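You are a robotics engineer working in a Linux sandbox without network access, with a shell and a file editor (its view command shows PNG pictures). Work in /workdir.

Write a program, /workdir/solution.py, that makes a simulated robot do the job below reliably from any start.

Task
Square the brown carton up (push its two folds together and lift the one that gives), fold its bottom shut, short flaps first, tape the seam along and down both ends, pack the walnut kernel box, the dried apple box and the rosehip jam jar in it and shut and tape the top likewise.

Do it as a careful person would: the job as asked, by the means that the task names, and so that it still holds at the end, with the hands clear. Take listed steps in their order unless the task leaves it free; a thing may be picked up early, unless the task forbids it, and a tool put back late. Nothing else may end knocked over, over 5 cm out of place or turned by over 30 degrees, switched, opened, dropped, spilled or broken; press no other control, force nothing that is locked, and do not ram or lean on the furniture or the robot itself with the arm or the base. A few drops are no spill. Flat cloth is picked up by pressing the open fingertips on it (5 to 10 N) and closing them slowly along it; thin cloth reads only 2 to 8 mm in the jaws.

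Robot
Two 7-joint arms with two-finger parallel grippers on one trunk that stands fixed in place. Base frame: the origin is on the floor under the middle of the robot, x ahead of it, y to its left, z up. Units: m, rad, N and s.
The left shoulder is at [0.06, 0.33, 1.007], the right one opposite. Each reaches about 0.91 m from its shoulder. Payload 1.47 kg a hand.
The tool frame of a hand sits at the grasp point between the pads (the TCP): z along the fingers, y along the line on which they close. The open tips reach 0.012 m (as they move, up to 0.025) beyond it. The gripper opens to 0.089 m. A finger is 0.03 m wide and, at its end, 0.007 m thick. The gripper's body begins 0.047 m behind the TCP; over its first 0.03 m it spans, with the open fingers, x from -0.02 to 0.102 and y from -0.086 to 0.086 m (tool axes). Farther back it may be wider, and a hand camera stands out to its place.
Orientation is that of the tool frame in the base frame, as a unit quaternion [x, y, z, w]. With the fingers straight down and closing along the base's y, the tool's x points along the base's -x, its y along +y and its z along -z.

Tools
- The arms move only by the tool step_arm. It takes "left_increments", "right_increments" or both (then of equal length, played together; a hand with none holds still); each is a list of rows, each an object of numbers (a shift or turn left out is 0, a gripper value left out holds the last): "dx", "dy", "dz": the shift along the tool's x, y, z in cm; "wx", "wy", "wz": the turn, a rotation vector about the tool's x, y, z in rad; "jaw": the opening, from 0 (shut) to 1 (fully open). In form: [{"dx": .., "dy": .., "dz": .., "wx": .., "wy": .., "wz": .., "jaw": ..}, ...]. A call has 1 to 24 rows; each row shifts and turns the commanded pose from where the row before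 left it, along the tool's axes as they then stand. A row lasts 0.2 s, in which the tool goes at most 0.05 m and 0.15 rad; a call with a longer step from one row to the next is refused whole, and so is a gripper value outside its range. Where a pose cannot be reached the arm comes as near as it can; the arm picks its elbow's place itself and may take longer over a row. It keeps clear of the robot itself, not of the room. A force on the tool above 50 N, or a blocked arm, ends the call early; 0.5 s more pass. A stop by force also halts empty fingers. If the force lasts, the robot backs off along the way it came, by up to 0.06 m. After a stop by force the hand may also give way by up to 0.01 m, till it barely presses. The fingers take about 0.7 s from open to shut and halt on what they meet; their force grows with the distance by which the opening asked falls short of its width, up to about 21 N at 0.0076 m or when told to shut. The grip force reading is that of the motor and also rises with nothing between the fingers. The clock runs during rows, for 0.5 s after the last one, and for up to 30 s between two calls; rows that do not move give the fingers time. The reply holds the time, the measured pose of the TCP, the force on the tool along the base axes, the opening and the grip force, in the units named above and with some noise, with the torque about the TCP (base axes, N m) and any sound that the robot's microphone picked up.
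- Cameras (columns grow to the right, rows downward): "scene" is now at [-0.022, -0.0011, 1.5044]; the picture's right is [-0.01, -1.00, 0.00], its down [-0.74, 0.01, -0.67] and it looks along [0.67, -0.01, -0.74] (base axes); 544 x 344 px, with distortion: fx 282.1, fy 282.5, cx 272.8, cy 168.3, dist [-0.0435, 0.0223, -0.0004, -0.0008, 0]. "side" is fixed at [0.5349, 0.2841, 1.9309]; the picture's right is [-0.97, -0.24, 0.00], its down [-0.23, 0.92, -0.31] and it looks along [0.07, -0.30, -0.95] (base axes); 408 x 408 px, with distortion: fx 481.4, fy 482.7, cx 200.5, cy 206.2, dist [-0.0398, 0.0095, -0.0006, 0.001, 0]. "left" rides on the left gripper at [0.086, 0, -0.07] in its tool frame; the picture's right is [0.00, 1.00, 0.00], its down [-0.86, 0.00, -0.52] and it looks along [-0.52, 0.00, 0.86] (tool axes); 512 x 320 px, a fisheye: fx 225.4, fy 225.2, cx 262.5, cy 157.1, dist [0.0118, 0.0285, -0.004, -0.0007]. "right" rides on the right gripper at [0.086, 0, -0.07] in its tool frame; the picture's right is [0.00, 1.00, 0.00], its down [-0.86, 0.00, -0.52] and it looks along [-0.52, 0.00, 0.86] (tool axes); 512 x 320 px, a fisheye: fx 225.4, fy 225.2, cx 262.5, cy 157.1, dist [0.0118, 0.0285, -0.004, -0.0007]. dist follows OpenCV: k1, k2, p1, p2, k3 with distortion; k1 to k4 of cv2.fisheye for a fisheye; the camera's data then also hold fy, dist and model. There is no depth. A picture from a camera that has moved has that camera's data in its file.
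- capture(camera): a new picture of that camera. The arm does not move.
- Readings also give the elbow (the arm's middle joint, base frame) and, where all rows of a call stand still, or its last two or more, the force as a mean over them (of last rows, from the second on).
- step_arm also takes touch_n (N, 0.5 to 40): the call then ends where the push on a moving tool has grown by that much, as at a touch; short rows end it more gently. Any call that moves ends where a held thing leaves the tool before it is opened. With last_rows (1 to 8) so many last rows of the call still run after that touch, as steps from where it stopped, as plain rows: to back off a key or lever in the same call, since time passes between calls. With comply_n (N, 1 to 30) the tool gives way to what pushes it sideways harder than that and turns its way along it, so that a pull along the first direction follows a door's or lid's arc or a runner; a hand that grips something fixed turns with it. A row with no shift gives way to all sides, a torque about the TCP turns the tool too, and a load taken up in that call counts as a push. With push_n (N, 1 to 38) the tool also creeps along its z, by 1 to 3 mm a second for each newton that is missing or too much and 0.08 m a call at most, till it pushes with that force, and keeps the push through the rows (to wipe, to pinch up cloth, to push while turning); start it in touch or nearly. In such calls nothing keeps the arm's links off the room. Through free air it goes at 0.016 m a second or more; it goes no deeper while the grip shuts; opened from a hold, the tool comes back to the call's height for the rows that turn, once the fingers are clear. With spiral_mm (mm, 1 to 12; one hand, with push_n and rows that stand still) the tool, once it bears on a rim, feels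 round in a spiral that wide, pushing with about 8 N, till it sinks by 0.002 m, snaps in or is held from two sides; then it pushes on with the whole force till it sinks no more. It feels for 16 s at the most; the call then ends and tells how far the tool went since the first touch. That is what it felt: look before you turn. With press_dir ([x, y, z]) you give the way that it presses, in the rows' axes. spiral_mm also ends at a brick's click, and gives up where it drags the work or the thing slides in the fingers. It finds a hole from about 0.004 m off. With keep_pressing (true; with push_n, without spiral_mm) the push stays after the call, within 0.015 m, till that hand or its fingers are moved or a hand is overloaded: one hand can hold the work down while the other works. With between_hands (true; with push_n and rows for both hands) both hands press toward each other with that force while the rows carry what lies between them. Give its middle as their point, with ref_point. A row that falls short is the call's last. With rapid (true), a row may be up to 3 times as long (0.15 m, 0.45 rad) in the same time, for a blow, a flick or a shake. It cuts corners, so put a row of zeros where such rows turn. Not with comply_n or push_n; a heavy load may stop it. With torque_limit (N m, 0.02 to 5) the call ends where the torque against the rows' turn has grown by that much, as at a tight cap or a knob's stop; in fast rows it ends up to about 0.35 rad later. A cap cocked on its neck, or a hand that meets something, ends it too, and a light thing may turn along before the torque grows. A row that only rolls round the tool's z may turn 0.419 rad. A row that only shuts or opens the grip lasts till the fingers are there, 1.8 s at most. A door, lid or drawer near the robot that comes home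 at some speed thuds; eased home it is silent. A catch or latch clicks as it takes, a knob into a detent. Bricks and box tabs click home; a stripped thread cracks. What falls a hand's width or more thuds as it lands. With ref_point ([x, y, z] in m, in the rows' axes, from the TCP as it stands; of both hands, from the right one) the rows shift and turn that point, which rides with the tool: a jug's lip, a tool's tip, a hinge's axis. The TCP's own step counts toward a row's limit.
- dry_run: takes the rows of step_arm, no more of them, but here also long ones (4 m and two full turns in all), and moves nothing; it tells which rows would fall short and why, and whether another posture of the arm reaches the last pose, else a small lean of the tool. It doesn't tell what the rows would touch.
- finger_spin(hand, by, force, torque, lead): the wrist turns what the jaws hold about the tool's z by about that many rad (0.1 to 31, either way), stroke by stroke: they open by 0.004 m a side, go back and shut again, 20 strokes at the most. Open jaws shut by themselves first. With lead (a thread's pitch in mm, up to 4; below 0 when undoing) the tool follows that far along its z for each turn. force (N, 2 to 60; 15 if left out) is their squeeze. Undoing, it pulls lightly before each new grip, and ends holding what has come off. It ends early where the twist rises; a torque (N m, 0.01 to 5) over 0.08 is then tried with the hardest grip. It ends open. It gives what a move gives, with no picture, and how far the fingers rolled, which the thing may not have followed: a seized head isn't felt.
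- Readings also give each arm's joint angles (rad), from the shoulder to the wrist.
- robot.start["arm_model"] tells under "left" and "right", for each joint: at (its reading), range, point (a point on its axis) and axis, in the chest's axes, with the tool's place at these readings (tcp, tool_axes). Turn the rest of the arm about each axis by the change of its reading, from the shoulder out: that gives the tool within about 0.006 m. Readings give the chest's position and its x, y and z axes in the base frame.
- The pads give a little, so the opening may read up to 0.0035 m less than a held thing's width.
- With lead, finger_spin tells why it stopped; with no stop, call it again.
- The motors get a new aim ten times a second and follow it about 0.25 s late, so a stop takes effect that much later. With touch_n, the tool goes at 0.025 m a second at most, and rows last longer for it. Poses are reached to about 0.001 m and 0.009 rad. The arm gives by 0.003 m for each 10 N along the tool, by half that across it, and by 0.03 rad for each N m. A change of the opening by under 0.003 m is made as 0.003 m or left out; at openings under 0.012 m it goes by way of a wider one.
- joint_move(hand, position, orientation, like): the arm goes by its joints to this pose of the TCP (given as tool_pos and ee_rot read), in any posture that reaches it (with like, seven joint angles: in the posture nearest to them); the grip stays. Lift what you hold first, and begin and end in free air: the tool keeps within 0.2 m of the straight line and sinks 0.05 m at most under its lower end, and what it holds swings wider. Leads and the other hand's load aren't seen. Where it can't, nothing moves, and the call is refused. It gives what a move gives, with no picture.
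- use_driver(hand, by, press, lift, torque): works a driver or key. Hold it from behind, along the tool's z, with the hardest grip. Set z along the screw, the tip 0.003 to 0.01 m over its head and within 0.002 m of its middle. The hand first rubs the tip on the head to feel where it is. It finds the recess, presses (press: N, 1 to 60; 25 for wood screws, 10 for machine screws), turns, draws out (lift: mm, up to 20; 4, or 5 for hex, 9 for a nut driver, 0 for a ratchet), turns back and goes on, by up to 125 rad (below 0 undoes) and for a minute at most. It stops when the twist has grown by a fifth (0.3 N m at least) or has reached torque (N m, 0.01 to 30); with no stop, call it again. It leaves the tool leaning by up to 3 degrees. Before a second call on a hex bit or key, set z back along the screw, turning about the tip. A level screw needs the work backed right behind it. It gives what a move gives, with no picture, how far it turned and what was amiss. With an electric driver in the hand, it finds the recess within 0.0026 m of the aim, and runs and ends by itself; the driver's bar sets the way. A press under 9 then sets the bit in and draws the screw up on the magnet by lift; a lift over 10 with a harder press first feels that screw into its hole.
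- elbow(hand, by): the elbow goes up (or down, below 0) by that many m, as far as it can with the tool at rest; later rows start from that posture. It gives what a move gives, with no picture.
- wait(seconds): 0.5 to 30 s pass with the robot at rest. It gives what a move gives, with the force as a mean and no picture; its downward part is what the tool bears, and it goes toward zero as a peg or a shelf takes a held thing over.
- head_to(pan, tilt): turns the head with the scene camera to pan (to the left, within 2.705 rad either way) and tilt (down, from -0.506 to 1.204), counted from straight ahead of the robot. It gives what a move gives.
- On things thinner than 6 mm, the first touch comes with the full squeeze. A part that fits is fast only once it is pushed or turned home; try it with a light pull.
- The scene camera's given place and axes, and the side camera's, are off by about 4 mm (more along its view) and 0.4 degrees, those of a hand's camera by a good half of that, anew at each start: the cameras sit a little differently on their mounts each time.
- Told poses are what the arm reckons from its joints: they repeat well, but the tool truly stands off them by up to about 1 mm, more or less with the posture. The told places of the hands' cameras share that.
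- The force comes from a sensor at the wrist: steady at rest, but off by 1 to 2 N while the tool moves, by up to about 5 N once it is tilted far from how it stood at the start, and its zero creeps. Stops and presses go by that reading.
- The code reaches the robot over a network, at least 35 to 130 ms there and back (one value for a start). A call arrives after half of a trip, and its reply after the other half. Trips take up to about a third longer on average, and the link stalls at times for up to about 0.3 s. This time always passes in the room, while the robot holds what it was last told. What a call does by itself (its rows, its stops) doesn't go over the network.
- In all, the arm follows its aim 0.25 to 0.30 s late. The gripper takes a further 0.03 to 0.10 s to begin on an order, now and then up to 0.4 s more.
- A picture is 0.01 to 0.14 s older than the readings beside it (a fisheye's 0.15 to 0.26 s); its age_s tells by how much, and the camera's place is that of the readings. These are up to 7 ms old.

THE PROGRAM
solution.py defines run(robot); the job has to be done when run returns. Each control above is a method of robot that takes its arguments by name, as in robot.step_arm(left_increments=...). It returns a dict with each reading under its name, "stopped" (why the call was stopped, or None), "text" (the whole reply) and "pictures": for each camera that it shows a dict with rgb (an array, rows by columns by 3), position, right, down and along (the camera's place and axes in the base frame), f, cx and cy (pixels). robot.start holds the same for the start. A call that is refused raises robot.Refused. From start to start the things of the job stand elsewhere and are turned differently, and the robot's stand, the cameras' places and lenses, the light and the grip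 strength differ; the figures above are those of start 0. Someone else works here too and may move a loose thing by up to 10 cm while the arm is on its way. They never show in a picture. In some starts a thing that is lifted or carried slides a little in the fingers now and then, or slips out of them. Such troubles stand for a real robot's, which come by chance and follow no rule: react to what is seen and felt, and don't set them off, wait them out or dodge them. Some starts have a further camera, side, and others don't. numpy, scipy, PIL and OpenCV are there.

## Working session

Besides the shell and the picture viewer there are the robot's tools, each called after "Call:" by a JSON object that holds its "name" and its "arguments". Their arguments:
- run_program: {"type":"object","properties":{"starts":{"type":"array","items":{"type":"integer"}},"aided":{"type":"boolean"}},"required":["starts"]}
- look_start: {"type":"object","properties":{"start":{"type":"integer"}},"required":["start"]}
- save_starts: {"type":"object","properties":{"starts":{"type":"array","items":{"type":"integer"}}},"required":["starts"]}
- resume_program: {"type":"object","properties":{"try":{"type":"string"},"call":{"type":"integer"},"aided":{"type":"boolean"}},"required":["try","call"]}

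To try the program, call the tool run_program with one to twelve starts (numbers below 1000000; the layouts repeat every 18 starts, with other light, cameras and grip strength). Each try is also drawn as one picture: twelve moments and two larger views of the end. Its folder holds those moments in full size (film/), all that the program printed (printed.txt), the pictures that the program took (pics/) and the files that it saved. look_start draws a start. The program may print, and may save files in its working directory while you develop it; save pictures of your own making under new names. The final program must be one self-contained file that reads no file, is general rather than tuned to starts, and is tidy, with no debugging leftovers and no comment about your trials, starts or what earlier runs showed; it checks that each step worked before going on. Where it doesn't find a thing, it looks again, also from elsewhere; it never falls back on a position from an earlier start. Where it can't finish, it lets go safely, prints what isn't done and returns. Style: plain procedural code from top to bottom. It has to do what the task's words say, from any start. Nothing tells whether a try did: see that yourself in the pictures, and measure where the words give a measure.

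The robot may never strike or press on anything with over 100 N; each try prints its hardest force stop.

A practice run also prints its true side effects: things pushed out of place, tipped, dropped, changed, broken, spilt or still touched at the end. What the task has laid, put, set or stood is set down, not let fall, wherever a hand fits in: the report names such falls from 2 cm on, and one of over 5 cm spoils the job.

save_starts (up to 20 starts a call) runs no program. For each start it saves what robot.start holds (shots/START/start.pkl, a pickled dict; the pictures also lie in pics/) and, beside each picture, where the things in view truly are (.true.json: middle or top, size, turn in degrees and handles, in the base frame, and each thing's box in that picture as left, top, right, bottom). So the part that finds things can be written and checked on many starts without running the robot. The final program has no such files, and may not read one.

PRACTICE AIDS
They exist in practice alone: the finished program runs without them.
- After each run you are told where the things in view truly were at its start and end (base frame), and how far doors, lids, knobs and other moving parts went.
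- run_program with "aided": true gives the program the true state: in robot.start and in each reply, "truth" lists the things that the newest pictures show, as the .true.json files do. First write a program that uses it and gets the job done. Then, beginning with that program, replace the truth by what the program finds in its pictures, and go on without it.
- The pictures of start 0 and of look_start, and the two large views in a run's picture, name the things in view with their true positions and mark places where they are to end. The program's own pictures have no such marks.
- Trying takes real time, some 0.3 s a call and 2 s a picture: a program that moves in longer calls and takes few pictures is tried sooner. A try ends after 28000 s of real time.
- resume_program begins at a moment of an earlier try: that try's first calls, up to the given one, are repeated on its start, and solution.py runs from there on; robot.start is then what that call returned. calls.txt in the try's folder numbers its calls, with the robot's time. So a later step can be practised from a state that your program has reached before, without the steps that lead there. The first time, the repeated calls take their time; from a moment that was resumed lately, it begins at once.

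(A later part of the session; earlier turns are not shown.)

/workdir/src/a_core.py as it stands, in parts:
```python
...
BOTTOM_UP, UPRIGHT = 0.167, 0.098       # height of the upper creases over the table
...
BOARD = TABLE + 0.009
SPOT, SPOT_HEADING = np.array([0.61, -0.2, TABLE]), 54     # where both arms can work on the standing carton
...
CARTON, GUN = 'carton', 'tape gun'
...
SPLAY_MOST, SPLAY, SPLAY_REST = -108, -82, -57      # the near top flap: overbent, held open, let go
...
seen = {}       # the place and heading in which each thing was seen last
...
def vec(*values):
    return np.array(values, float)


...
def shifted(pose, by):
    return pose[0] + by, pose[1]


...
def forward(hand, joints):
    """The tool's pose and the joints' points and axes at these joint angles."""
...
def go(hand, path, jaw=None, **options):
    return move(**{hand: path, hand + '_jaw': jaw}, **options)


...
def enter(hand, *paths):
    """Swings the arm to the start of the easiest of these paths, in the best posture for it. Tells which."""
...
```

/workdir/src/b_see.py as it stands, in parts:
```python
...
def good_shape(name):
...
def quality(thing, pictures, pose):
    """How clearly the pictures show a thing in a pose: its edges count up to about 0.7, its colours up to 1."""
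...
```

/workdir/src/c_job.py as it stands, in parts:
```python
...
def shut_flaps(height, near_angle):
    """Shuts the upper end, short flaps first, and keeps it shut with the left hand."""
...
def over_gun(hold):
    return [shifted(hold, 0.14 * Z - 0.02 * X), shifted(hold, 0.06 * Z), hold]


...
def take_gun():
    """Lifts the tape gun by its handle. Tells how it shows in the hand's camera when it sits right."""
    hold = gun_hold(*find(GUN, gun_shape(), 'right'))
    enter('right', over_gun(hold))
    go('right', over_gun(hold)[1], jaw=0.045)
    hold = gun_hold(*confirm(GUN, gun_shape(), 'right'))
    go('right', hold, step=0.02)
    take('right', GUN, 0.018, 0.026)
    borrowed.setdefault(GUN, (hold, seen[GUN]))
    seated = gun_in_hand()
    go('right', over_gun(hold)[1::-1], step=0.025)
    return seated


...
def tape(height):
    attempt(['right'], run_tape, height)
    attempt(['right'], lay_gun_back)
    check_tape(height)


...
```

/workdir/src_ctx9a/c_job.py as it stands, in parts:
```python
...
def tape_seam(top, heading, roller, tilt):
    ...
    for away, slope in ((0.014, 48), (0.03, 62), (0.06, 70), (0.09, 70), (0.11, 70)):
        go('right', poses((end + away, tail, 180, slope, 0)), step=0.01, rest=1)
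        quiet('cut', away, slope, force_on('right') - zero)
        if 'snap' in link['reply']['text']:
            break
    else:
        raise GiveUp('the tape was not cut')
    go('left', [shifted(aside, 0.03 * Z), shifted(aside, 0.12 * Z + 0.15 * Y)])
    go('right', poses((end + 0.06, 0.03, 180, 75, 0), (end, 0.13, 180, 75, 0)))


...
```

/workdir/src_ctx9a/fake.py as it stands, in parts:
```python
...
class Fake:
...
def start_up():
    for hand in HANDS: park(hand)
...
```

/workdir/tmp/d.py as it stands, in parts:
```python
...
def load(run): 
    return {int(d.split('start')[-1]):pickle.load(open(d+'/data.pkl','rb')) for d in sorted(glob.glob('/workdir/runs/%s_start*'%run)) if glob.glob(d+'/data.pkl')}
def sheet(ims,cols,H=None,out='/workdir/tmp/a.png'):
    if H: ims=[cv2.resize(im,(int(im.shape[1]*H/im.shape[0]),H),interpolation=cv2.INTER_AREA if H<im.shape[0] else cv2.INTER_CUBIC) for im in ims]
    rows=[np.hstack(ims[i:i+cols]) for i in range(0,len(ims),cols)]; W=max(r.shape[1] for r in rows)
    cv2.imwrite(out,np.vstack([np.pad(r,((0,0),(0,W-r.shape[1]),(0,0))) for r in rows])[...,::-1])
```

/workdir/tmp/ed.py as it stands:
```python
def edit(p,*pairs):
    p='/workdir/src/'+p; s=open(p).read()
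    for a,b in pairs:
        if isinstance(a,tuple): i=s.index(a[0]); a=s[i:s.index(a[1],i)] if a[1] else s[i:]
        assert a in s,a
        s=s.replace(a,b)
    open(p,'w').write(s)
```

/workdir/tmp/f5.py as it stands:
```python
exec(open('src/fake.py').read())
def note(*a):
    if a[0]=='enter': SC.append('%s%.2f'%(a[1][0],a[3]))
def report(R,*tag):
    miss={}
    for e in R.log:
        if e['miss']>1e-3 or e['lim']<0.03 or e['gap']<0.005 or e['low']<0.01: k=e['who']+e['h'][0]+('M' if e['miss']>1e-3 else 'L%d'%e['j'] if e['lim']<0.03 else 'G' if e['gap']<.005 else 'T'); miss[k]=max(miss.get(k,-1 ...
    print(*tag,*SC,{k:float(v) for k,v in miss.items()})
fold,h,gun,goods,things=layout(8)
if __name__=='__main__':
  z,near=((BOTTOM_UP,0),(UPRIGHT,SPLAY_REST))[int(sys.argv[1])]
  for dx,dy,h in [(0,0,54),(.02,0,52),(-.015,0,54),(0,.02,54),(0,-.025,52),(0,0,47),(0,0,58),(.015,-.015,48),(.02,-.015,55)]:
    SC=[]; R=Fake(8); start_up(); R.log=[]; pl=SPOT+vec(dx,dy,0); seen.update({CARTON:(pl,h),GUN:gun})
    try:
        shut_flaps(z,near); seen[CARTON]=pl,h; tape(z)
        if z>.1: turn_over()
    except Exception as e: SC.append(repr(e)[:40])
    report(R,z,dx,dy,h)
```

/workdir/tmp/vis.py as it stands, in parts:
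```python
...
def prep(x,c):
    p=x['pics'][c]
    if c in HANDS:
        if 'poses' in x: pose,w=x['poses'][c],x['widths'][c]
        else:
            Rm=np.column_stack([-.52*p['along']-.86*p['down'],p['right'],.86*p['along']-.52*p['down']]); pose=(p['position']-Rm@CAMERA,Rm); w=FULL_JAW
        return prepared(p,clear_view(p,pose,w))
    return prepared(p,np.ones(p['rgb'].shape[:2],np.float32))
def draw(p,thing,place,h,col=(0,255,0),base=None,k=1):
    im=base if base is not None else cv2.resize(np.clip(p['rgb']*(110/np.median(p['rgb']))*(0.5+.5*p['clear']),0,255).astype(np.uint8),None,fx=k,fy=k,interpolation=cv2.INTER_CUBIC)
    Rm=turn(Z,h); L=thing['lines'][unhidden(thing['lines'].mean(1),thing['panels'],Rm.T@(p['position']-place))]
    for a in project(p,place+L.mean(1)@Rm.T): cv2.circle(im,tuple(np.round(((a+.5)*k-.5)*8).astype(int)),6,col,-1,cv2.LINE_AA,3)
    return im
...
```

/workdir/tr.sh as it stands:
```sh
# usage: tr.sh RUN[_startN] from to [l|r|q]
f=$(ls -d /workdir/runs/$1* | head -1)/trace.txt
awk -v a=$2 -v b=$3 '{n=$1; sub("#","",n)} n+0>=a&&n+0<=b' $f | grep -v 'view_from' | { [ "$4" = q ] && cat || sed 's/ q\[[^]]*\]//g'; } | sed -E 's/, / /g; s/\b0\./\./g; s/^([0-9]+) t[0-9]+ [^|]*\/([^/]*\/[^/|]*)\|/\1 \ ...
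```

```bash
cd /workdir && sed -n 402p src/c_job.py; cat > tmp/f8.py <<'EOF'
import sys
exec(open('tmp/f5.py').read().split("if __name__")[0])
z,near=((BOTTOM_UP,0),(UPRIGHT,SPLAY_REST))[int(sys.argv[1])]
SC=[]; R=Fake(8); start_up(); R.log=[]; pl=SPOT+vec(.02,-.015,0); h=55; seen.update({CARTON:(pl,h),GUN:gun})
shut_flaps(z,near); seen[CARTON]=pl,h; tape(z)
for e in [e for e in R.log if e['h']=='right' and e['who'] in ('tape:402',)][::2]: print(e['who'],np.round(e['q'],1),'%.3f %.2f'%(e['miss'],e['lim']),np.round(forward('right',e['q'])[0][0],2))
EOF
python3 tmp/f8.py 1
```

```text
    go('right', poses((end + 0.06, 0.03, 180, 75, 0), (end, 0.07, 90, 75, 0), (-end - 0.1, 0.07, 90, 95, 0)))
tape:402 [-2.   0.4  2.3  2.8  2.5  0.7 -0.5] 0.000 0.40 [ 0.45 -0.09  0.97]
tape:402 [-1.9  0.6  2.3  2.6  2.4  0.4 -0.2] 0.000 0.54 [ 0.47 -0.1   1.03]
tape:402 [-1.7  0.8  2.2  2.5  2.1  0.1  0.1] 0.000 0.68 [ 0.49 -0.12  1.07]
tape:402 [-1.5  1.1  2.1  2.3  1.8 -0.2  0.2] 0.000 0.83 [ 0.53 -0.15  1.11]
tape:402 [-1.2  1.4  2.1  2.   1.9 -0.6 -0.2] 0.000 0.62 [ 0.59 -0.19  1.11]
tape:402 [-1.   1.6  2.1  1.6  2.  -0.8 -0.4] 0.000 0.50 [ 0.65 -0.23  1.11]
tape:402 [-0.7  1.5  2.2  1.   2.1 -1.1 -0.8] 0.000 0.52 [ 0.71 -0.28  1.1 ]
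tape:402 [-0.4  1.6  2.8  0.7  1.6 -1.3 -0.9] 0.040 0.30 [ 0.74 -0.3   1.1 ]
tape:402 [-0.5  1.6  2.8  0.7  1.6 -1.2 -0.8] 0.094 0.29 [ 0.76 -0.33  1.09]
```

```bash
cd /workdir && cat > tmp/e1.py <<'EOF'
exec(open('tmp/ed.py').read())
edit('c_job.py',
("(end, 0.07, 90, 75, 0), (-end - 0.1, 0.07, 90, 95, 0)))\n","(end, 0.13, 180, 75, 0)))\n"),
('''    enter('right', over_gun(hold))
    go('right', [over_gun(hold)[1], shifted(hold, 0.008 * Z)], step=0.02, rest=2)
''','''    enter('right', [shifted(hold, 0.26 * Z - 0.05 * X), hold])
    go('right', over_gun(hold)[:2] + [shifted(hold, 0.008 * Z)], step=0.025, rest=2)
'''))
EOF
python3 tmp/e1.py; sh b.sh; python3 tmp/f5.py 1 | head -3
```

```text
0.098 0 0 54 l0.14 r0.98 r0.97 r0.72 r0.70 r0.30 r0.63 r1.04 l0.44 {}
0.098 0.02 0 52 l0.17 r0.99 r0.97 r0.72 r0.70 r0.26 r0.63 r1.02 l0.48 {}
0.098 -0.015 0 54 l0.10 r0.95 r0.97 r0.72 r0.70 r0.27 r0.63 r1.01 l0.41 {}
```

Call:
{"name": "run_program", "arguments": {"starts": [47,48,49,51,52,53], "aided": true}}

```text
start 47: the program ran to its end; ended at 927 s after 523 calls; force stops 0; side effects: none; picture: runs/072_start47/film.png
truly, at the start (base frame, m): walnut kernel box middle [0.696, 0.218, 0.769], turned -149.0 degrees; brown carton inside top [0.629, -0.14, 0.813], turned -81.0 degrees; dried apple box middle [0.647, 0.3, 0.767], turned -144.0 degrees; rosehip jam jar middle [0.744, 0.139, 0.781], turned -139.0 degrees; produce board middle [0.695, 0.221, 0.744], turned -149.0 degrees; brown carton left bottom flap middle [0.587, -0.116, 0.748], turned to 0.0 degrees (shut 90.0, open 0.0); brown carton front bottom flap middle [0.588, -0.146, 0.742], turned to 0.0 degrees (shut 90.0, open 0.0); brown carton back bottom flap middle [0.61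, -0.284, 0.751], turned to 0.0 degrees (shut 90.0, open 0.0)
truly, at the end (base frame, m): brown carton middle [0.643, -0.136, 0.79], turned -37.0 degrees; walnut kernel box middle [0.657, -0.244, 0.767], turned 55.0 degrees; brown carton inside top [0.6, -0.193, 0.748], turned -37.0 degrees; dried apple box middle [0.542, -0.155, 0.765], turned 54.0 degrees; rosehip jam jar middle [0.606, -0.192, 0.776], turned 153.0 degrees; brown carton right top flap middle [0.654, -0.236, 0.834], turned to 90.0 degrees (shut 90.0, open 0.0); brown carton right wall middle [0.683, -0.256, 0.79], turned to 88.0 degrees (shut 90.0, open 0.0); brown carton left wall middle [0.52, -0.133, 0.79], turned to 88.0 degrees (shut 90.0, open 0.0); brown carton left top flap middle [0.55, -0.154, 0.834], turned to 90.0 degrees (shut 90.0, open 0.0); brown carton back top flap middle [0.582, -0.225, 0.838], turned to 89.9 degrees (shut 90.0, open 0.0); brown carton front top flap middle [0.622, -0.164, 0.838], turned to 90.3 degrees (shut 90.0, open 0.0); brown carton back wall middle [0.56, -0.253, 0.79], turned to 92.0 degrees (shut 90.0, open 0.0); brown carton left bottom flap middle [0.549, -0.154, 0.746], turned to 89.7 degrees (shut 90.0, open 0.0); brown carton back bottom flap middle [0.581, -0.225, 0.742], turned to 89.8 degrees (shut 90.0, open 0.0); brown carton front bottom flap middle [0.622, -0.165, 0.742], turned to 89.8 degrees (shut 90.0, open 0.0); blue tape gun middle [0.716, -0.48, 0.769], turned -12.0 degrees
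truly, parts that move: brown carton left bottom flap turns from 90 (shut) to 0 (open) degrees: 0 at the start, 0 to 120 on the way, 89.7 at the end; brown carton front bottom flap turns from 90 (shut) to 0 (open) degrees: 0 at the start, -1.4 to 90.3 on the way, 89.8 at the end; brown carton back bottom flap turns from 90 (shut) to 0 (open) degrees: 0 at the start, -1.7 to 90.3 on the way, 89.8 at the end; brown carton back wall turns from 90 (shut) to 0 (open) degrees: 178 at the start, 45 to 178 on the way, 92 at the end; brown carton left wall turns from 90 (shut) to 0 (open) degrees: 2 at the start, 2 to 135 on the way, 88 at the end; brown carton back top flap turns from 90 (shut) to 0 (open) degrees: 0 at the start, -107.8 to 90.3 on the way, 89.9 at the end; brown carton front top flap turns from 90 (shut) to 0 (open) degrees: 0 at the start, -0.3 to 90.3 on the way, 90.3 at the end; brown carton left top flap turns from 90 (shut) to 0 (open) degrees: 0 at the start, -1.7 to 116.3 on the way, 90 at the end
#285 UNSEEN pack_goods/pack/pick_up/room_wanted rosehip jam jar (0.731 0.161 0) q0.21 moved 26 err -13 21 0.0 
#296 !! _job:1555/pack_goods:1544/attempt:443/pack:1522/pick_up:1457 step_arm stopped in row 5 (left hand): the held thing left the tool; the commanded pose is now the measured one F [-0.0000 -0.0000 0.0000] [0.0000 1.000 2.0]
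Trying again, because the dried apple box slipped from the fingers.
#304 UNSEEN pack_goods/pack/pick_up/room_wanted rosehip jam jar (0.730 0.162 0) q0.16 moved 28 err -14 23 0.0 
#418 !! e_job:1557/tape:1263/attempt:443/run_tape:1257/seat_gun:1147 joint_move stopped (right hand): the held thing left the tool; the commanded pose is now the measured one F [1.000 -0.0000 4.0] [0.0000 0.0000 1.000]
Trying again, because the tape gun slipped from the fingers.
#424 see tape/run_tape/lay_gun_back/take_gun/find tape gun (0.650 -0.386 -45) q1.61 moved 87 err 1 4 -0.4 
#523 DONE

start 48: the program ran to its end; ended at 646 s after 353 calls; force stops 0; side effects: parcel back top is still touched; picture: runs/072_start48/film.png
truly, at the start (base frame, m): walnut kernel box middle [0.711, 0.032, 0.769], turned -99.0 degrees; brown carton inside top [0.612, -0.195, 0.813], turned -94.0 degrees; dried apple box middle [0.617, 0.048, 0.767], turned -94.0 degrees; rosehip jam jar middle [0.802, 0.018, 0.781], turned -89.0 degrees; brown carton back bottom flap middle [0.562, -0.333, 0.751], turned to 0.0 degrees (shut 90.0, open 0.0); brown carton front bottom flap middle [0.57, -0.193, 0.742], turned to 0.0 degrees (shut 90.0, open 0.0); brown carton left bottom flap middle [0.576, -0.163, 0.748], turned to 0.0 degrees (shut 90.0, open 0.0); brown carton back wall middle [0.645, -0.338, 0.751], turned to 178.0 degrees (shut 90.0, open 0.0); produce board middle [0.708, 0.033, 0.744], turned -99.0 degrees; brown carton left wall middle [0.656, -0.168, 0.748], turned to 2.0 degrees (shut 90.0, open 0.0); brown carton back top flap middle [0.729, -0.343, 0.751], turned to 0.0 degrees (shut 90.0, open 0.0)
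truly, at the end (base frame, m): brown carton middle [0.601, -0.108, 0.793], turned -38.0 degrees; walnut kernel box middle [0.615, -0.216, 0.769], turned -125.0 degrees; brown carton inside top [0.558, -0.164, 0.749], turned -38.0 degrees; dried apple box middle [0.502, -0.128, 0.767], turned -127.0 degrees; rosehip jam jar middle [0.802, 0.018, 0.781], turned -89.0 degrees; brown carton back top flap middle [0.496, -0.254, 0.843], turned to -81.1 degrees (shut 90.0, open 0.0); brown carton back wall middle [0.518, -0.225, 0.79], turned to 92.6 degrees (shut 90.0, open 0.0); brown carton right top flap middle [0.639, -0.23, 0.871], turned to 0.8 degrees (shut 90.0, open 0.0); brown carton back bottom flap middle [0.541, -0.196, 0.742], turned to 88.8 degrees (shut 90.0, open 0.0); brown carton right wall middle [0.641, -0.229, 0.791], turned to 87.4 degrees (shut 90.0, open 0.0); brown carton right bottom flap middle [0.612, -0.207, 0.747], turned to 89.6 degrees (shut 90.0, open 0.0); produce board middle [0.708, 0.033, 0.744], turned -99.0 degrees; brown carton left top flap middle [0.477, -0.106, 0.871], turned to -1.2 degrees (shut 90.0, open 0.0); brown carton left bottom flap middle [0.509, -0.124, 0.747], turned to 89.6 degrees (shut 90.0, open 0.0); brown carton left wall middle [0.479, -0.105, 0.791], turned to 87.4 degrees (shut 90.0, open 0.0); brown carton front bottom flap middle [0.58, -0.135, 0.744], turned to 89.4 degrees (shut 90.0, open 0.0)
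truly, parts that move: brown carton back bottom flap turns from 90 (shut) to 0 (open) degrees: 0 at the start, -1.6 to 90.4 on the way, 88.8 at the end; brown carton front bottom flap turns from 90 (shut) to 0 (open) degrees: 0 at the start, -1.4 to 90.3 on the way, 89.4 at the end; brown carton left bottom flap turns from 90 (shut) to 0 (open) degrees: 0 at the start, 0 to 119.4 on the way, 89.6 at the end; brown carton back wall turns from 90 (shut) to 0 (open) degrees: 178 at the start, 45 to 178 on the way, 92.6 at the end; brown carton left wall turns from 90 (shut) to 0 (open) degrees: 2 at the start, 2 to 135 on the way, 87.4 at the end; brown carton back top flap turns from 90 (shut) to 0 (open) degrees: 0 at the start, -107.8 to 3 on the way, -81.1 at the end; brown carton front top flap turns from 90 (shut) to 0 (open) degrees: 0 at the start, -1.1 to 1.9 on the way, 0.3 at the end; brown carton left top flap turns from 90 (shut) to 0 (open) degrees: 0 at the start, -1.4 to 0 on the way, -1.2 at the end
#320 UNSEEN pack_goods/pack/pick_up/drag/confirm rosehip jam jar (0.692 -0.071 0) q0.28 moved 140 err -110 -89 0.0 
Trying again, because the rosehip jam jar is no longer where it was.
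#331 UNSEEN pack_goods/pack/pick_up/drag/confirm rosehip jam jar (0.693 -0.069 0) q0.28 moved 139 err -109 -87 0.0 
Trying again, because the rosehip jam jar is no longer where it was.
#342 UNSEEN pack_goods/pack/pick_up/drag/confirm rosehip jam jar (0.828 0.042 0) q0.23 moved 36 err 25 24 0.0 
Trying again, because the rosehip jam jar is no longer where it was.
#353 UNSEEN pack_goods/pack/pick_up/drag/confirm rosehip jam jar (0.691 -0.076 0) q0.25 moved 144 err -111 -94 0.0 
#353 GIVEUP the rosehip jam jar is no longer where it was

start 49: the program ran to its end; ended at 860 s after 471 calls; force stops 0; side effects: none; picture: runs/072_start49/film.png
truly, at the start (base frame, m): brown carton middle [0.652, -0.193, 0.742], turned -72.0 degrees; walnut kernel box middle [0.712, 0.088, 0.769], turned -12.0 degrees; brown carton inside top [0.612, -0.206, 0.813], turned -72.0 degrees; dried apple box middle [0.693, -0.005, 0.767], turned -6.0 degrees; rosehip jam jar middle [0.731, 0.178, 0.781], turned -2.0 degrees; brown carton left bottom flap middle [0.567, -0.189, 0.748], turned to 0.0 degrees (shut 90.0, open 0.0); brown carton front bottom flap middle [0.572, -0.219, 0.742], turned to 0.0 degrees (shut 90.0, open 0.0); brown carton left wall middle [0.643, -0.164, 0.748], turned to 2.0 degrees (shut 90.0, open 0.0); produce board middle [0.711, 0.085, 0.744], turned -12.0 degrees; brown carton back bottom flap middle [0.617, -0.352, 0.751], turned to 0.0 degrees (shut 90.0, open 0.0); brown carton back wall middle [0.696, -0.325, 0.751], turned to 178.0 degrees (shut 90.0, open 0.0)
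truly, at the end (base frame, m): brown carton middle [0.648, -0.144, 0.79], turned -38.0 degrees; walnut kernel box middle [0.663, -0.25, 0.767], turned -125.0 degrees; brown carton inside top [0.604, -0.201, 0.748], turned -38.0 degrees; dried apple box middle [0.55, -0.165, 0.765], turned -127.0 degrees; rosehip jam jar middle [0.611, -0.208, 0.777], turned 109.0 degrees; brown carton right top flap middle [0.658, -0.244, 0.834], turned to 90.0 degrees (shut 90.0, open 0.0); brown carton right wall middle [0.687, -0.265, 0.79], turned to 87.7 degrees (shut 90.0, open 0.0); brown carton back top flap middle [0.587, -0.233, 0.838], turned to 90.1 degrees (shut 90.0, open 0.0); brown carton front top flap middle [0.626, -0.173, 0.838], turned to 90.3 degrees (shut 90.0, open 0.0); brown carton left wall middle [0.526, -0.141, 0.79], turned to 87.7 degrees (shut 90.0, open 0.0); brown carton left top flap middle [0.555, -0.162, 0.834], turned to 90.0 degrees (shut 90.0, open 0.0); brown carton back wall middle [0.565, -0.261, 0.79], turned to 92.3 degrees (shut 90.0, open 0.0); brown carton left bottom flap middle [0.555, -0.162, 0.745], turned to 89.7 degrees (shut 90.0, open 0.0); brown carton back bottom flap middle [0.587, -0.233, 0.742], turned to 90.0 degrees (shut 90.0, open 0.0); brown carton front bottom flap middle [0.626, -0.173, 0.742], turned to 90.0 degrees (shut 90.0, open 0.0); blue tape gun middle [0.743, -0.551, 0.769], turned -17.0 degrees
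truly, parts that move: brown carton left bottom flap turns from 90 (shut) to 0 (open) degrees: 0 at the start, 0 to 118.1 on the way, 89.7 at the end; brown carton front bottom flap turns from 90 (shut) to 0 (open) degrees: 0 at the start, -1.4 to 90.3 on the way, 90 at the end; brown carton left wall turns from 90 (shut) to 0 (open) degrees: 2 at the start, 2 to 135 on the way, 87.7 at the end; brown carton back bottom flap turns from 90 (shut) to 0 (open) degrees: 0 at the start, -1.6 to 90.4 on the way, 90 at the end; brown carton back wall turns from 90 (shut) to 0 (open) degrees: 178 at the start, 45 to 178 on the way, 92.3 at the end; brown carton back top flap turns from 90 (shut) to 0 (open) degrees: 0 at the start, -107.8 to 90.3 on the way, 90.1 at the end; brown carton front top flap turns from 90 (shut) to 0 (open) degrees: 0 at the start, -0.7 to 90.4 on the way, 90.3 at the end; brown carton left top flap turns from 90 (shut) to 0 (open) degrees: 0 at the start, -1.4 to 116.4 on the way, 90 at the end
#471 DONE

start 51: the program ran to its end; ended at 1051 s after 602 calls; force stops 0; side effects: parcel gun is still touched; picture: runs/072_start51/film.png
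truly, at the start (base frame, m): brown carton middle [0.625, -0.196, 0.742], turned -79.0 degrees; walnut kernel box middle [0.769, 0.103, 0.769], turned -26.0 degrees; brown carton inside top [0.584, -0.204, 0.813], turned -79.0 degrees; dried apple box middle [0.728, 0.017, 0.767], turned -20.0 degrees; rosehip jam jar middle [0.808, 0.186, 0.781], turned -15.0 degrees; brown carton back bottom flap middle [0.57, -0.35, 0.751], turned to 0.0 degrees (shut 90.0, open 0.0); brown carton front bottom flap middle [0.543, -0.212, 0.742], turned to 0.0 degrees (shut 90.0, open 0.0); brown carton back wall middle [0.652, -0.334, 0.751], turned to 178.0 degrees (shut 90.0, open 0.0); brown carton left bottom flap middle [0.541, -0.182, 0.748], turned to 0.0 degrees (shut 90.0, open 0.0); brown carton left wall middle [0.619, -0.167, 0.748], turned to 2.0 degrees (shut 90.0, open 0.0); brown carton back top flap middle [0.734, -0.317, 0.751], turned to 0.0 degrees (shut 90.0, open 0.0); brown carton front top flap middle [0.707, -0.18, 0.742], turned to 0.0 degrees (shut 90.0, open 0.0); brown carton left top flap middle [0.698, -0.151, 0.748], turned to 0.0 degrees (shut 90.0, open 0.0); blue tape gun middle [0.696, -0.521, 0.769], turned 20.0 degrees
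truly, at the end (base frame, m): brown carton middle [0.578, -0.087, 0.79], turned -39.0 degrees; walnut kernel box middle [0.592, -0.193, 0.767], turned -126.0 degrees; brown carton inside top [0.534, -0.143, 0.748], turned -39.0 degrees; dried apple box middle [0.48, -0.106, 0.765], turned -129.0 degrees; rosehip jam jar middle [0.538, -0.162, 0.778], turned 101.0 degrees; blue tape gun middle [0.711, -0.277, 0.884], turned 146.0 degrees; brown carton right top flap middle [0.587, -0.187, 0.834], turned to 89.8 degrees (shut 90.0, open 0.0); brown carton right wall middle [0.615, -0.209, 0.79], turned to 87.7 degrees (shut 90.0, open 0.0); brown carton front top flap middle [0.556, -0.115, 0.838], turned to 90.2 degrees (shut 90.0, open 0.0); brown carton left top flap middle [0.485, -0.103, 0.834], turned to 89.8 degrees (shut 90.0, open 0.0); brown carton back top flap middle [0.515, -0.175, 0.838], turned to 89.9 degrees (shut 90.0, open 0.0); brown carton back wall middle [0.493, -0.203, 0.79], turned to 92.3 degrees (shut 90.0, open 0.0); brown carton left wall middle [0.456, -0.082, 0.79], turned to 87.7 degrees (shut 90.0, open 0.0); brown carton front bottom flap middle [0.556, -0.115, 0.742], turned to 90.0 degrees (shut 90.0, open 0.0); produce board middle [0.767, 0.1, 0.744], turned -25.0 degrees; brown carton back bottom flap middle [0.515, -0.175, 0.742], turned to 89.9 degrees (shut 90.0, open 0.0)
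truly, parts that move: brown carton back bottom flap turns from 90 (shut) to 0 (open) degrees: 0 at the start, -1.6 to 90.4 on the way, 89.9 at the end; brown carton front bottom flap turns from 90 (shut) to 0 (open) degrees: 0 at the start, -1.5 to 90.3 on the way, 90 at the end; brown carton back wall turns from 90 (shut) to 0 (open) degrees: 178 at the start, 45 to 178 on the way, 92.3 at the end; brown carton left bottom flap turns from 90 (shut) to 0 (open) degrees: 0 at the start, -0.5 to 119.7 on the way, 89.7 at the end; brown carton left wall turns from 90 (shut) to 0 (open) degrees: 2 at the start, 2 to 135 on the way, 87.7 at the end; brown carton back top flap turns from 90 (shut) to 0 (open) degrees: 0 at the start, -107.7 to 90.3 on the way, 89.9 at the end; brown carton front top flap turns from 90 (shut) to 0 (open) degrees: 0 at the start, -1.2 to 90.4 on the way, 90.2 at the end; brown carton left top flap turns from 90 (shut) to 0 (open) degrees: 0 at the start, -1 to 118.8 on the way, 89.8 at the end
#179 refused right [-1.4 0.951 2.1 2.0 1.6 -0.0759 -0.0048]
#180 refused right [-1.4 0.876 1.9 1.9 1.024 0.260 -0.0966]
#181 refused right [-1.4 0.801 1.7 1.8 0.495 0.596 -0.188]
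#182 refused right [-1.4 0.726 1.6 1.7 -0.0341 0.932 -0.280]
#183 !! whole_job:1553/tape:1264/attempt:443/lay_gun_back:1124 step_arm right hand out of reach, approached as far as the arm can: row 1 (row 1: the arm is stretched; short by 0.017 m and 0.07 rad) F [-0.0000 -0.0000 0.0000] [0.0000 -0.0000 -4.0]
Trying again, because the right hand cannot reach its place.
#457 !! _job:1557/tape:1263/attempt:443/run_tape:1259/tape_seam:1233 step_arm right hand out of reach, approached as far as the arm can: row 1 (row 1: the arm would meet the robot's body; short by 0.023 m and 0.017 rad) F [-1.000 -0.0000 1.000] [0.0000 -0.0000 -4.0]
Trying again, because the right hand cannot reach its place.
Trying again, because the roller does not bear on the carton.
Trying again, because the roller does not bear on the carton.
#587 see tape/run_tape carton (0.558 -0.165 53) q0.21 moved 33 err -1 3 0.4 bt=90 fb=90 ft=90 lb=90 lt=90 lw=88 rt=90
#587 enter right 0 0.0563 [-1.040 1.163 1.229 1.5 0.520 0.602 1.6]
#598 GIVEUP the roller does not bear on the carton

start 52: the program ran to its end; ended at 972 s after 545 calls; force stops 0; side effects: none; picture: runs/072_start52/film.png
truly, at the start (base frame, m): brown carton middle [0.628, -0.192, 0.742], turned -84.0 degrees; walnut kernel box middle [0.773, 0.086, 0.769], turned 13.0 degrees; brown carton inside top [0.586, -0.197, 0.813], turned -84.0 degrees; dried apple box middle [0.796, -0.006, 0.767], turned 19.0 degrees; rosehip jam jar middle [0.752, 0.176, 0.781], turned 23.0 degrees; brown carton left bottom flap middle [0.545, -0.171, 0.748], turned to 0.0 degrees (shut 90.0, open 0.0); brown carton front bottom flap middle [0.544, -0.202, 0.742], turned to 0.0 degrees (shut 90.0, open 0.0); brown carton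 back bottom flap middle [0.56, -0.341, 0.751], turned to 0.0 degrees (shut 90.0, open 0.0); brown carton left wall middle [0.624, -0.162, 0.748], turned to 2.0 degrees (shut 90.0, open 0.0); brown carton back wall middle [0.643, -0.331, 0.751], turned to 178.0 degrees (shut 90.0, open 0.0)
truly, at the end (base frame, m): brown carton middle [0.649, -0.138, 0.79], turned -38.0 degrees; walnut kernel box middle [0.671, -0.233, 0.768], turned -126.0 degrees; brown carton inside top [0.605, -0.194, 0.748], turned -38.0 degrees; dried apple box middle [0.554, -0.159, 0.765], turned -128.0 degrees; rosehip jam jar middle [0.615, -0.213, 0.778], turned 133.0 degrees; brown carton right top flap middle [0.659, -0.238, 0.834], turned to 90.0 degrees (shut 90.0, open 0.0); brown carton right wall middle [0.688, -0.258, 0.79], turned to 87.7 degrees (shut 90.0, open 0.0); brown carton back top flap middle [0.587, -0.226, 0.838], turned to 90.1 degrees (shut 90.0, open 0.0); brown carton left wall middle [0.527, -0.134, 0.79], turned to 87.7 degrees (shut 90.0, open 0.0); brown carton front top flap middle [0.627, -0.166, 0.838], turned to 90.3 degrees (shut 90.0, open 0.0); brown carton left top flap middle [0.556, -0.155, 0.834], turned to 90.0 degrees (shut 90.0, open 0.0); brown carton back wall middle [0.565, -0.254, 0.79], turned to 92.3 degrees (shut 90.0, open 0.0); brown carton left bottom flap middle [0.556, -0.154, 0.746], turned to 89.7 degrees (shut 90.0, open 0.0); brown carton back bottom flap middle [0.587, -0.226, 0.742], turned to 89.8 degrees (shut 90.0, open 0.0); brown carton front bottom flap middle [0.627, -0.166, 0.742], turned to 89.8 degrees (shut 90.0, open 0.0); carton leaflet middle [1.046, -0.139, 0.873], turned -105.0 degrees
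truly, parts that move: brown carton left bottom flap turns from 90 (shut) to 0 (open) degrees: 0 at the start, 0 to 119.5 on the way, 89.7 at the end; brown carton front bottom flap turns from 90 (shut) to 0 (open) degrees: 0 at the start, -1.4 to 90.3 on the way, 89.8 at the end; brown carton back bottom flap turns from 90 (shut) to 0 (open) degrees: 0 at the start, -1.6 to 90.3 on the way, 89.8 at the end; brown carton left wall turns from 90 (shut) to 0 (open) degrees: 2 at the start, 2 to 135 on the way, 87.7 at the end; brown carton back wall turns from 90 (shut) to 0 (open) degrees: 178 at the start, 45 to 178 on the way, 92.3 at the end; brown carton back top flap turns from 90 (shut) to 0 (open) degrees: 0 at the start, -107.9 to 90.3 on the way, 90.1 at the end; brown carton front top flap turns from 90 (shut) to 0 (open) degrees: 0 at the start, -0.4 to 90.3 on the way, 90.3 at the end; brown carton left top flap turns from 90 (shut) to 0 (open) degrees: 0 at the start, 0 to 118.5 on the way, 90 at the end
#179 refused right [-1.4 0.861 2.1 1.9 1.8 -0.149 -0.0790]
Trying again, because the fingers did not get down beside the walnut kernel box.
#277 see pack_goods/pack/look_inside carton (0.567 -0.166 52) q0.32 moved 1 err -1 -9 0.1 bb=90 bt=-82 fb=90 lb=90 lw=88 rb=90
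Trying again, because the fingers did not get down beside the walnut kernel box.
#305 drag 30 [-0.0320 0.0930 0.0000] [0.600 0.0000 1.100]
Trying again, because the fingers met something on their way round the dried apple box.
#326 see pack_goods/pack/pick_up/find dried apple box (0.799 0.049 21) q1.46 moved 51 err 4 1 -0.7 
Trying again, because the dried apple box is no longer where it was.
#349 drag 30 [-0.0325 0.0365 0.0000] [0.800 -0.500 1.100]
#379 see pack_goods/pack/look_inside carton (0.573 -0.170 51) q0.33 moved 2 err -1 -10 0.5 bb=88 bt=-81 fb=89 lb=90 lw=88 rb=90
#419 see pack_goods/pack/look_inside carton (0.572 -0.170 51) q0.33 moved 1 err -1 -9 0.5 bb=88 bt=-80 fb=89 lb=90 lw=88 rb=90
#544 DONE

start 53: the program ran to its end; ended at 799 s after 445 calls; force stops 0; side effects: none; picture: runs/072_start53/film.png
truly, at the start (base frame, m): walnut kernel box middle [0.704, 0.094, 0.769], turned 114.0 degrees; brown carton inside top [0.621, -0.154, 0.813], turned -84.0 degrees; dried apple box middle [0.791, 0.132, 0.767], turned 119.0 degrees; rosehip jam jar middle [0.62, 0.057, 0.781], turned 124.0 degrees; brown carton back bottom flap middle [0.593, -0.297, 0.751], turned to 0.0 degrees (shut 90.0, open 0.0); brown carton front bottom flap middle [0.58, -0.158, 0.742], turned to 0.0 degrees (shut 90.0, open 0.0); brown carton left bottom flap middle [0.581, -0.127, 0.748], turned to 0.0 degrees (shut 90.0, open 0.0); brown carton back wall middle [0.677, -0.289, 0.751], turned to 178.0 degrees (shut 90.0, open 0.0); brown carton left wall middle [0.66, -0.12, 0.748], turned to 2.0 degrees (shut 90.0, open 0.0); brown carton back top flap middle [0.76, -0.281, 0.751], turned to 0.0 degrees (shut 90.0, open 0.0); brown carton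 front top flap middle [0.747, -0.142, 0.742], turned to 0.0 degrees (shut 90.0, open 0.0); brown carton left top flap middle [0.74, -0.112, 0.748], turned to 0.0 degrees (shut 90.0, open 0.0)
truly, at the end (base frame, m): brown carton middle [0.649, -0.141, 0.79], turned -37.0 degrees; walnut kernel box middle [0.665, -0.245, 0.767], turned 55.0 degrees; brown carton inside top [0.605, -0.198, 0.748], turned -37.0 degrees; dried apple box middle [0.55, -0.16, 0.765], turned 53.0 degrees; rosehip jam jar middle [0.613, -0.204, 0.777], turned 66.0 degrees; brown carton right top flap middle [0.659, -0.24, 0.834], turned to 90.0 degrees (shut 90.0, open 0.0); brown carton right wall middle [0.689, -0.261, 0.79], turned to 87.8 degrees (shut 90.0, open 0.0); brown carton back top flap middle [0.588, -0.23, 0.838], turned to 90.2 degrees (shut 90.0, open 0.0); brown carton front top flap middle [0.627, -0.169, 0.838], turned to 90.3 degrees (shut 90.0, open 0.0); brown carton left wall middle [0.526, -0.138, 0.79], turned to 87.8 degrees (shut 90.0, open 0.0); brown carton left top flap middle [0.555, -0.159, 0.834], turned to 90.0 degrees (shut 90.0, open 0.0); brown carton back wall middle [0.566, -0.258, 0.79], turned to 92.2 degrees (shut 90.0, open 0.0); brown carton left bottom flap middle [0.555, -0.159, 0.745], turned to 89.7 degrees (shut 90.0, open 0.0); brown carton back bottom flap middle [0.588, -0.23, 0.742], turned to 90.0 degrees (shut 90.0, open 0.0); brown carton front bottom flap middle [0.627, -0.169, 0.742], turned to 90.0 degrees (shut 90.0, open 0.0); blue tape gun middle [0.703, -0.536, 0.769], turned 17.0 degrees
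truly, parts that move: brown carton back bottom flap turns from 90 (shut) to 0 (open) degrees: 0 at the start, -1.7 to 90.3 on the way, 90 at the end; brown carton front bottom flap turns from 90 (shut) to 0 (open) degrees: 0 at the start, -1.4 to 90.3 on the way, 90 at the end; brown carton left bottom flap turns from 90 (shut) to 0 (open) degrees: 0 at the start, 0 to 118.1 on the way, 89.7 at the end; brown carton back wall turns from 90 (shut) to 0 (open) degrees: 178 at the start, 45 to 178 on the way, 92.2 at the end; brown carton left wall turns from 90 (shut) to 0 (open) degrees: 2 at the start, 2 to 135 on the way, 87.8 at the end; brown carton back top flap turns from 90 (shut) to 0 (open) degrees: 0 at the start, -108 to 90.3 on the way, 90.2 at the end; brown carton front top flap turns from 90 (shut) to 0 (open) degrees: 0 at the start, -0.4 to 90.3 on the way, 90.3 at the end; brown carton left top flap turns from 90 (shut) to 0 (open) degrees: 0 at the start, -1 to 116.3 on the way, 90 at the end
#271 UNSEEN pack_goods/pack/pick_up/room_wanted rosehip jam jar (0.648 0.069 0) q0.31 moved 26 err 28 12 -0.0 
#445 DONE
```

```bash
cd /workdir && cat > tmp/v10.py <<'EOF'
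exec(open('tmp/vis.py').read())
R=load('072'); ims=[]; J='rosehip jam jar'
for s,ns in ((48,(316,320)),(47,(285,)),(53,(271,))):
  for x in R[s]:
    if any(0<=n-x['n']<=0 or (n==316 and 312<=x['n']<=317) for n in ns) and 'left' in x['pics']:
      p=prep(x,'left'); t=x['truth'].get(J); pl=np.array(t['centre']); pl[2]=BOARD
      th=good_shape(J); print(s,x['n'],x['tag'],quality(th,[p],(pl,np.eye(3))))
      im=draw(p,th,pl,0); ims.append(im)
sheet(ims,3,266)
EOF
python3 tmp/v10.py; sh tr.sh 072_start51 176 186 q | cut -d'|' -f1,3 | cut -c1-170; sh tr.sh 072_start51 436 460 q | cut -c1-210
```

```text
48 315 pack_goods/pack/pick_up/find 1.1106535734082024
48 320 pack_goods/pack/pick_up/drag/confirm 0.0936175166599934
47 285 pack_goods/pack/pick_up/room_wanted -0.00016239669461355893
53 271 pack_goods/pack/pick_up/room_wanted -0.019072438705281747
176 run_tape:1259/tape_seam:1226 | [.444 -.084 1.031] F[-.3 -.5 -4.4] w0.0221 q[-2.0 .6 2.4 2.7 2.4 .5 -.2]
#176 cut .0600 70 [-.500 -.600 .0000]
177 run_tape:1259/tape_seam:1226 | [.42 -.067 1.032] F[-.2 -.4 -4.2] w0.0221 q[-2.0 .6 2.5 2.7 2.6 .4 -.2]
#177 cut .0900 70 [-.400 -.500 .200]
178 run_tape:1259/tape_seam:1232 | [.42 -.067 1.032] F[.0 .1 -4.1] w0.0221 q[-2.0 .6 2.5 2.7 2.6 .4 -.2]
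179 run_tape:1259/tape_seam:1233 | [.505 -.128 1.226] F[-.1 .1 -3.9] w0.0221 q[-1.4 1.0 2.3 2.1 2.1 -.4 .1]
180 attempt:443/lay_gun_back:1124 | [.616 -.184 1.284] F[-.4 .2 -4.5] w0.0221 q[-1.2 1.1 2.2 1.9 1.8 -.2 -.4]
181 attempt:443/lay_gun_back:1124 | [.661 -.225 1.302] F[-.5 -.1 -3.8] w0.0221 q[-.7 1.5 2.5 1.4 1.9 -.8 -1.7]
182 attempt:443/lay_gun_back:1124 | [.673 -.26 1.242] F[-.2 .9 -3.9] w0.0221 q[-.5 1.3 2.6 .6 1.9 -1.3 -2.7]
183 attempt:443/lay_gun_back:1124 | [.672 -.266 1.235] F[.0 -.4 -4.0] w0.0221 q[-.4 1.2 2.6 .5 1.8 -1.4 -2.7]
184 attempt:449/withdraw:431 | [.658 -.262 1.236] F[-.3 -.1 -4.5] w0.0221 q[-.6 1.3 2.4 .9 2.0 -1.2 -2.6]
185 attempt:443/lay_gun_back:1124 | [.775 -.395 1.305] F[-.2 -.1 -4.2] w0.0221 q[-.8 1.1 2.2 1.0 1.6 -.7 -2.1]
186 attempt:443/lay_gun_back:1124 | [.775 -.456 1.436] F[.0 -.1 -4.4] w0.0221 q[-.9 1.1 2.0 1.1 1.0 -.2 -1.8]
436 tape_seam:1209/bear:1189 | [.54 -.153 .86] F[-4.4 -.8 15.4] w0.0223 q[.2 1.2 .9 1.9 .2 -1.2 -.9] | [.679 -.259 1.042] F[-.1 -.7 9.2] w0.0221 q[-1.3 1.1 1.6 2.1 .6 .1 1.2]
#436 bear [-.0920 .0020 90 80 9] [.200 -.600 13.1] .0221
437 tape_seam:1209/bear:1189 | [.54 -.153 .86] F[-4.6 -.7 15.3] w0.0223 q[.2 1.2 .9 1.9 .2 -1.2 -.9] | [.68 -.259 1.042] F[.4 -.6 6.3] w0.0221 q[-1.3 1.1 1.6 2.1 .6 .1 1.2]
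#437 bear [-.0920 .0020 90 80 9] [.700 -.500 10.2] .0221
438 tape_seam:1209/bear:1189 | [.54 -.153 .86] F[-4.5 -.7 15.4] w0.0223 q[.2 1.2 .9 1.9 .2 -1.2 -.9] | [.657 -.241 1.042] F[.9 -.6 5.4] w0.0221 q[-1.4 1.1 1.7 2.2 .7 .1 1.2]
#438 bear [-.0450 .0020 90 85 9] [1.200 -.500 9.3] .0221
439 tape_seam:1209/bear:1189 | [.54 -.153 .86] F[-4.4 -.9 15.3] w0.0223 q[.2 1.2 .9 1.9 .2 -1.2 -.9] | [.639 -.227 1.04] F[.9 -.7 6.1] w0.0221 q[-1.4 1.1 1.7 2.3 .7 .1 1.3]
#439 bear [-.0050 .0020 90 90 9] [1.200 -.600 10.0] .0221
440 run_tape:1259/tape_seam:1211 | [.621 -.125 .873] F[-.6 .1 .4] w0.0000 q[-.4 1.6 1.3 1.7 -.7 .1 -.9] | [.639 -.227 1.04] F[.9 -.3 6.5] w0.0221 q[-1.4 1.1 1.7 2.3 .7 .1 1.3]
441 run_tape:1259/tape_seam:1213 | [.621 -.125 .873] F[-.8 .1 .4] w0.0000 q[-.4 1.6 1.3 1.7 -.7 .1 -.9] | [.639 -.227 1.04] F[.7 -.6 6.6] w0.0221 q[-1.4 1.1 1.7 2.3 .7 .1 1.3]
442 run_tape:1259/tape_seam:1214 | [.621 -.124 .862] F[-2.9 2.2 10.1] w0.0000 q[-.4 1.6 1.3 1.7 -.7 .1 -.9] | [.639 -.226 1.04] F[.7 -.5 6.2] w0.0221 q[-1.4 1.1 1.7 2.3 .7 .1 1.3]
443 run_tape:1259/tape_seam:1215 | [.621 -.124 .861] F[-4.1 3.2 14.5] w0.0000 q[-.4 1.6 1.3 1.7 -.7 .1 -1.0] | [.638 -.226 1.04] F[1.0 -.4 6.0] w0.0221 q[-1.4 1.1 1.7 2.3 .7 .1 1.3]
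444 tape_seam:1218/bear:1189 | [.621 -.124 .861] F[-4.0 3.2 14.5] w0.0000 q[-.4 1.6 1.3 1.7 -.7 .1 -1.0] | [.576 -.178 1.042] F[.2 -1.0 4.9] w0.0221 q[-1.4 1.2 1.8 2.5 .7 -.3 1.1]
#444 bear [.0400 .0020 90 80 8] [.500 -.900 8.8] .0221
445 tape_seam:1218/bear:1189 | [.621 -.124 .861] F[-4.0 3.1 14.5] w0.0000 q[-.4 1.6 1.3 1.7 -.7 .1 -1.0] | [.487 -.107 1.029] F[.1 -.9 3.8] w0.0221 q[-1.2 1.3 1.8 2.8 .4 -.8 1.1]
#445 bear [.0850 .0020 90 60 8] [.400 -.800 7.7] .0221
446 run_tape:1259/tape_seam:1219 | [.621 -.124 .861] F[-3.8 2.8 14.6] w0.0000 q[-.4 1.6 1.3 1.7 -.7 .1 -1.0] | [.419 -.053 .98] F[-.1 -.5 -4.2] w0.0221 q[-.8 1.2 1.5 2.9 .1 -1.4 1.1]
447 run_tape:1259/tape_seam:1219 | [.621 -.124 .861] F[-3.8 2.9 14.7] w0.0000 q[-.4 1.6 1.3 1.7 -.7 .1 -1.0] | [.42 -.054 .976] F[-.2 -.4 -4.0] w0.0221 q[-.8 1.2 1.5 2.9 .1 -1.4 1.1]
#447 corner [.1000 -.300 -.100] .0221
448 tape_seam:1223/bear:1189 | [.621 -.124 .861] F[-2.6 1.6 14.4] w0.0000 q[-.4 1.6 1.3 1.7 -.7 .1 -1.0] | [.427 -.059 .979] F[-3.9 2.8 -3.9] w0.0228 q[-.8 1.2 1.5 2.9 .1 -1.3 1.1]
#448 bear [.102 -.0120 180 41 4.5] [-3.6 2.9 .0000] .0228
449 tape_seam:1223/bear:1189 | [.621 -.125 .861] F[-2.5 1.4 14.4] w0.0000 q[-.4 1.6 1.3 1.7 -.7 .1 -1.0] | [.427 -.06 .956] F[-4.2 2.4 -3.4] w0.0233 q[-.8 1.2 1.4 2.9 -.0 -1.3 1.1]
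#449 bear [.102 -.0350 180 41 4.5] [-3.9 2.5 .500] .0233
450 tape_seam:1223/bear:1189 | [.621 -.125 .861] F[-2.4 1.1 14.4] w0.0000 q[-.4 1.6 1.3 1.7 -.7 .1 -1.0] | [.428 -.06 .929] F[-3.7 2.5 -3.3] w0.0233 q[-.7 1.3 1.3 2.9 -.1 -1.4 1.0]
#450 bear [.102 -.0620 180 41 4.5] [-3.4 2.6 .600] .0233
451 run_tape:1259/tape_seam:1224 | [.621 -.125 .861] F[-2.1 1.1 14.2] w0.0000 q[-.4 1.6 1.3 1.7 -.7 .1 -1.0] | [.418 -.052 .926] F[-.1 .1 -4.0] w0.0223 q[-.7 1.3 1.3 2.9 -.1 -1.4 1.0]
452 run_tape:1259/tape_seam:1226 | [.621 -.125 .861] F[-2.6 1.4 14.4] w0.0000 q[-.4 1.6 1.3 1.7 -.7 .1 -1.0] | [.427 -.06 .939] F[.3 -.2 -4.1] w0.0223 q[-.8 1.3 1.3 2.9 -.1 -1.3 1.1]
#452 cut .0140 48 [.600 -.100 -.200]
453 run_tape:1259/tape_seam:1226 | [.621 -.125 .861] F[-2.5 1.2 14.5] w0.0000 q[-.4 1.6 1.3 1.7 -.7 .1 -1.0] | [.448 -.076 .958] F[.2 .3 -4.1] w0.0223 q[-1.0 1.3 1.5 2.9 .1 -1.1 1.2]
#453 cut .0300 62 [.500 .400 -.200]
454 run_tape:1259/tape_seam:1226 | [.621 -.125 .861] F[-2.4 1.3 14.5] w0.0000 q[-.4 1.6 1.3 1.7 -.7 .1 -1.0] | [.445 -.074 .964] F[.4 -.4 -4.1] w0.0223 q[-1.0 1.4 1.6 2.9 .2 -1.0 1.3]
#454 cut .0600 70 [.700 -.300 -.200]
455 run_tape:1259/tape_seam:1226 | [.621 -.125 .861] F[-2.2 .8 14.3] w0.0000 q[-.4 1.6 1.3 1.7 -.7 .1 -1.0] | [.421 -.054 .964] F[.3 -.1 -4.2] w0.0221 q[-.9 1.4 1.6 2.9 .2 -1.2 1.4]
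#455 cut .0900 70 [.600 .0000 -.300]
456 run_tape:1259/tape_seam:1232 | [.621 .025 .982] F[-.7 .0 .5] w0.0000 q[-.9 1.4 1.5 2.0 -.6 .4 -.9] | [.421 -.054 .964] F[.1 -.4 -4.1] w0.0221 q[-.9 1.4 1.6 2.9 .2 -1.2 1.4]
457 run_tape:1259/tape_seam:1233 | [.621 .025 .982] F[-.7 -.2 .6] w0.0000 q[-.9 1.4 1.5 2.0 -.6 .4 -.9] | [.425 -.057 .975] F[.2 -.3 -4.1] w0.0221 q[-.9 1.3 1.6 2.9 .2 -1.1 1.4]
458 attempt:449/withdraw:431 | [.621 .025 .982] F[-.8 -.1 .5] w0.0000 q[-.9 1.4 1.5 2.0 -.6 .4 -.9] | [.425 -.058 1.2] F[.3 -.4 -4.1] w0.0221 q[-2.0 .8 2.7 2.7 .2 -.3 2.4]
459 run_tape:1255/lay_gun_back:1124 | [.621 .025 .982] F[-.8 -.1 .6] w0.0000 q[-.9 1.4 1.5 2.0 -.6 .4 -.9] | [.494 -.095 1.208] F[.2 -.1 -4.0] w0.0221 q[-1.9 .7 2.5 2.5 .0 .1 1.8]
460 run_tape:1255/lay_gun_back:1124 | [.621 .025 .982] F[-.8 .0 .6] w0.0000 q[-.9 1.4 1.5 2.0 -.6 .4 -.9] | [.563 -.166 1.186] F[.3 -.3 -3.8] w0.0221 q[-1.8 .7 2.2 2.3 -.1 .4 1.3]
```

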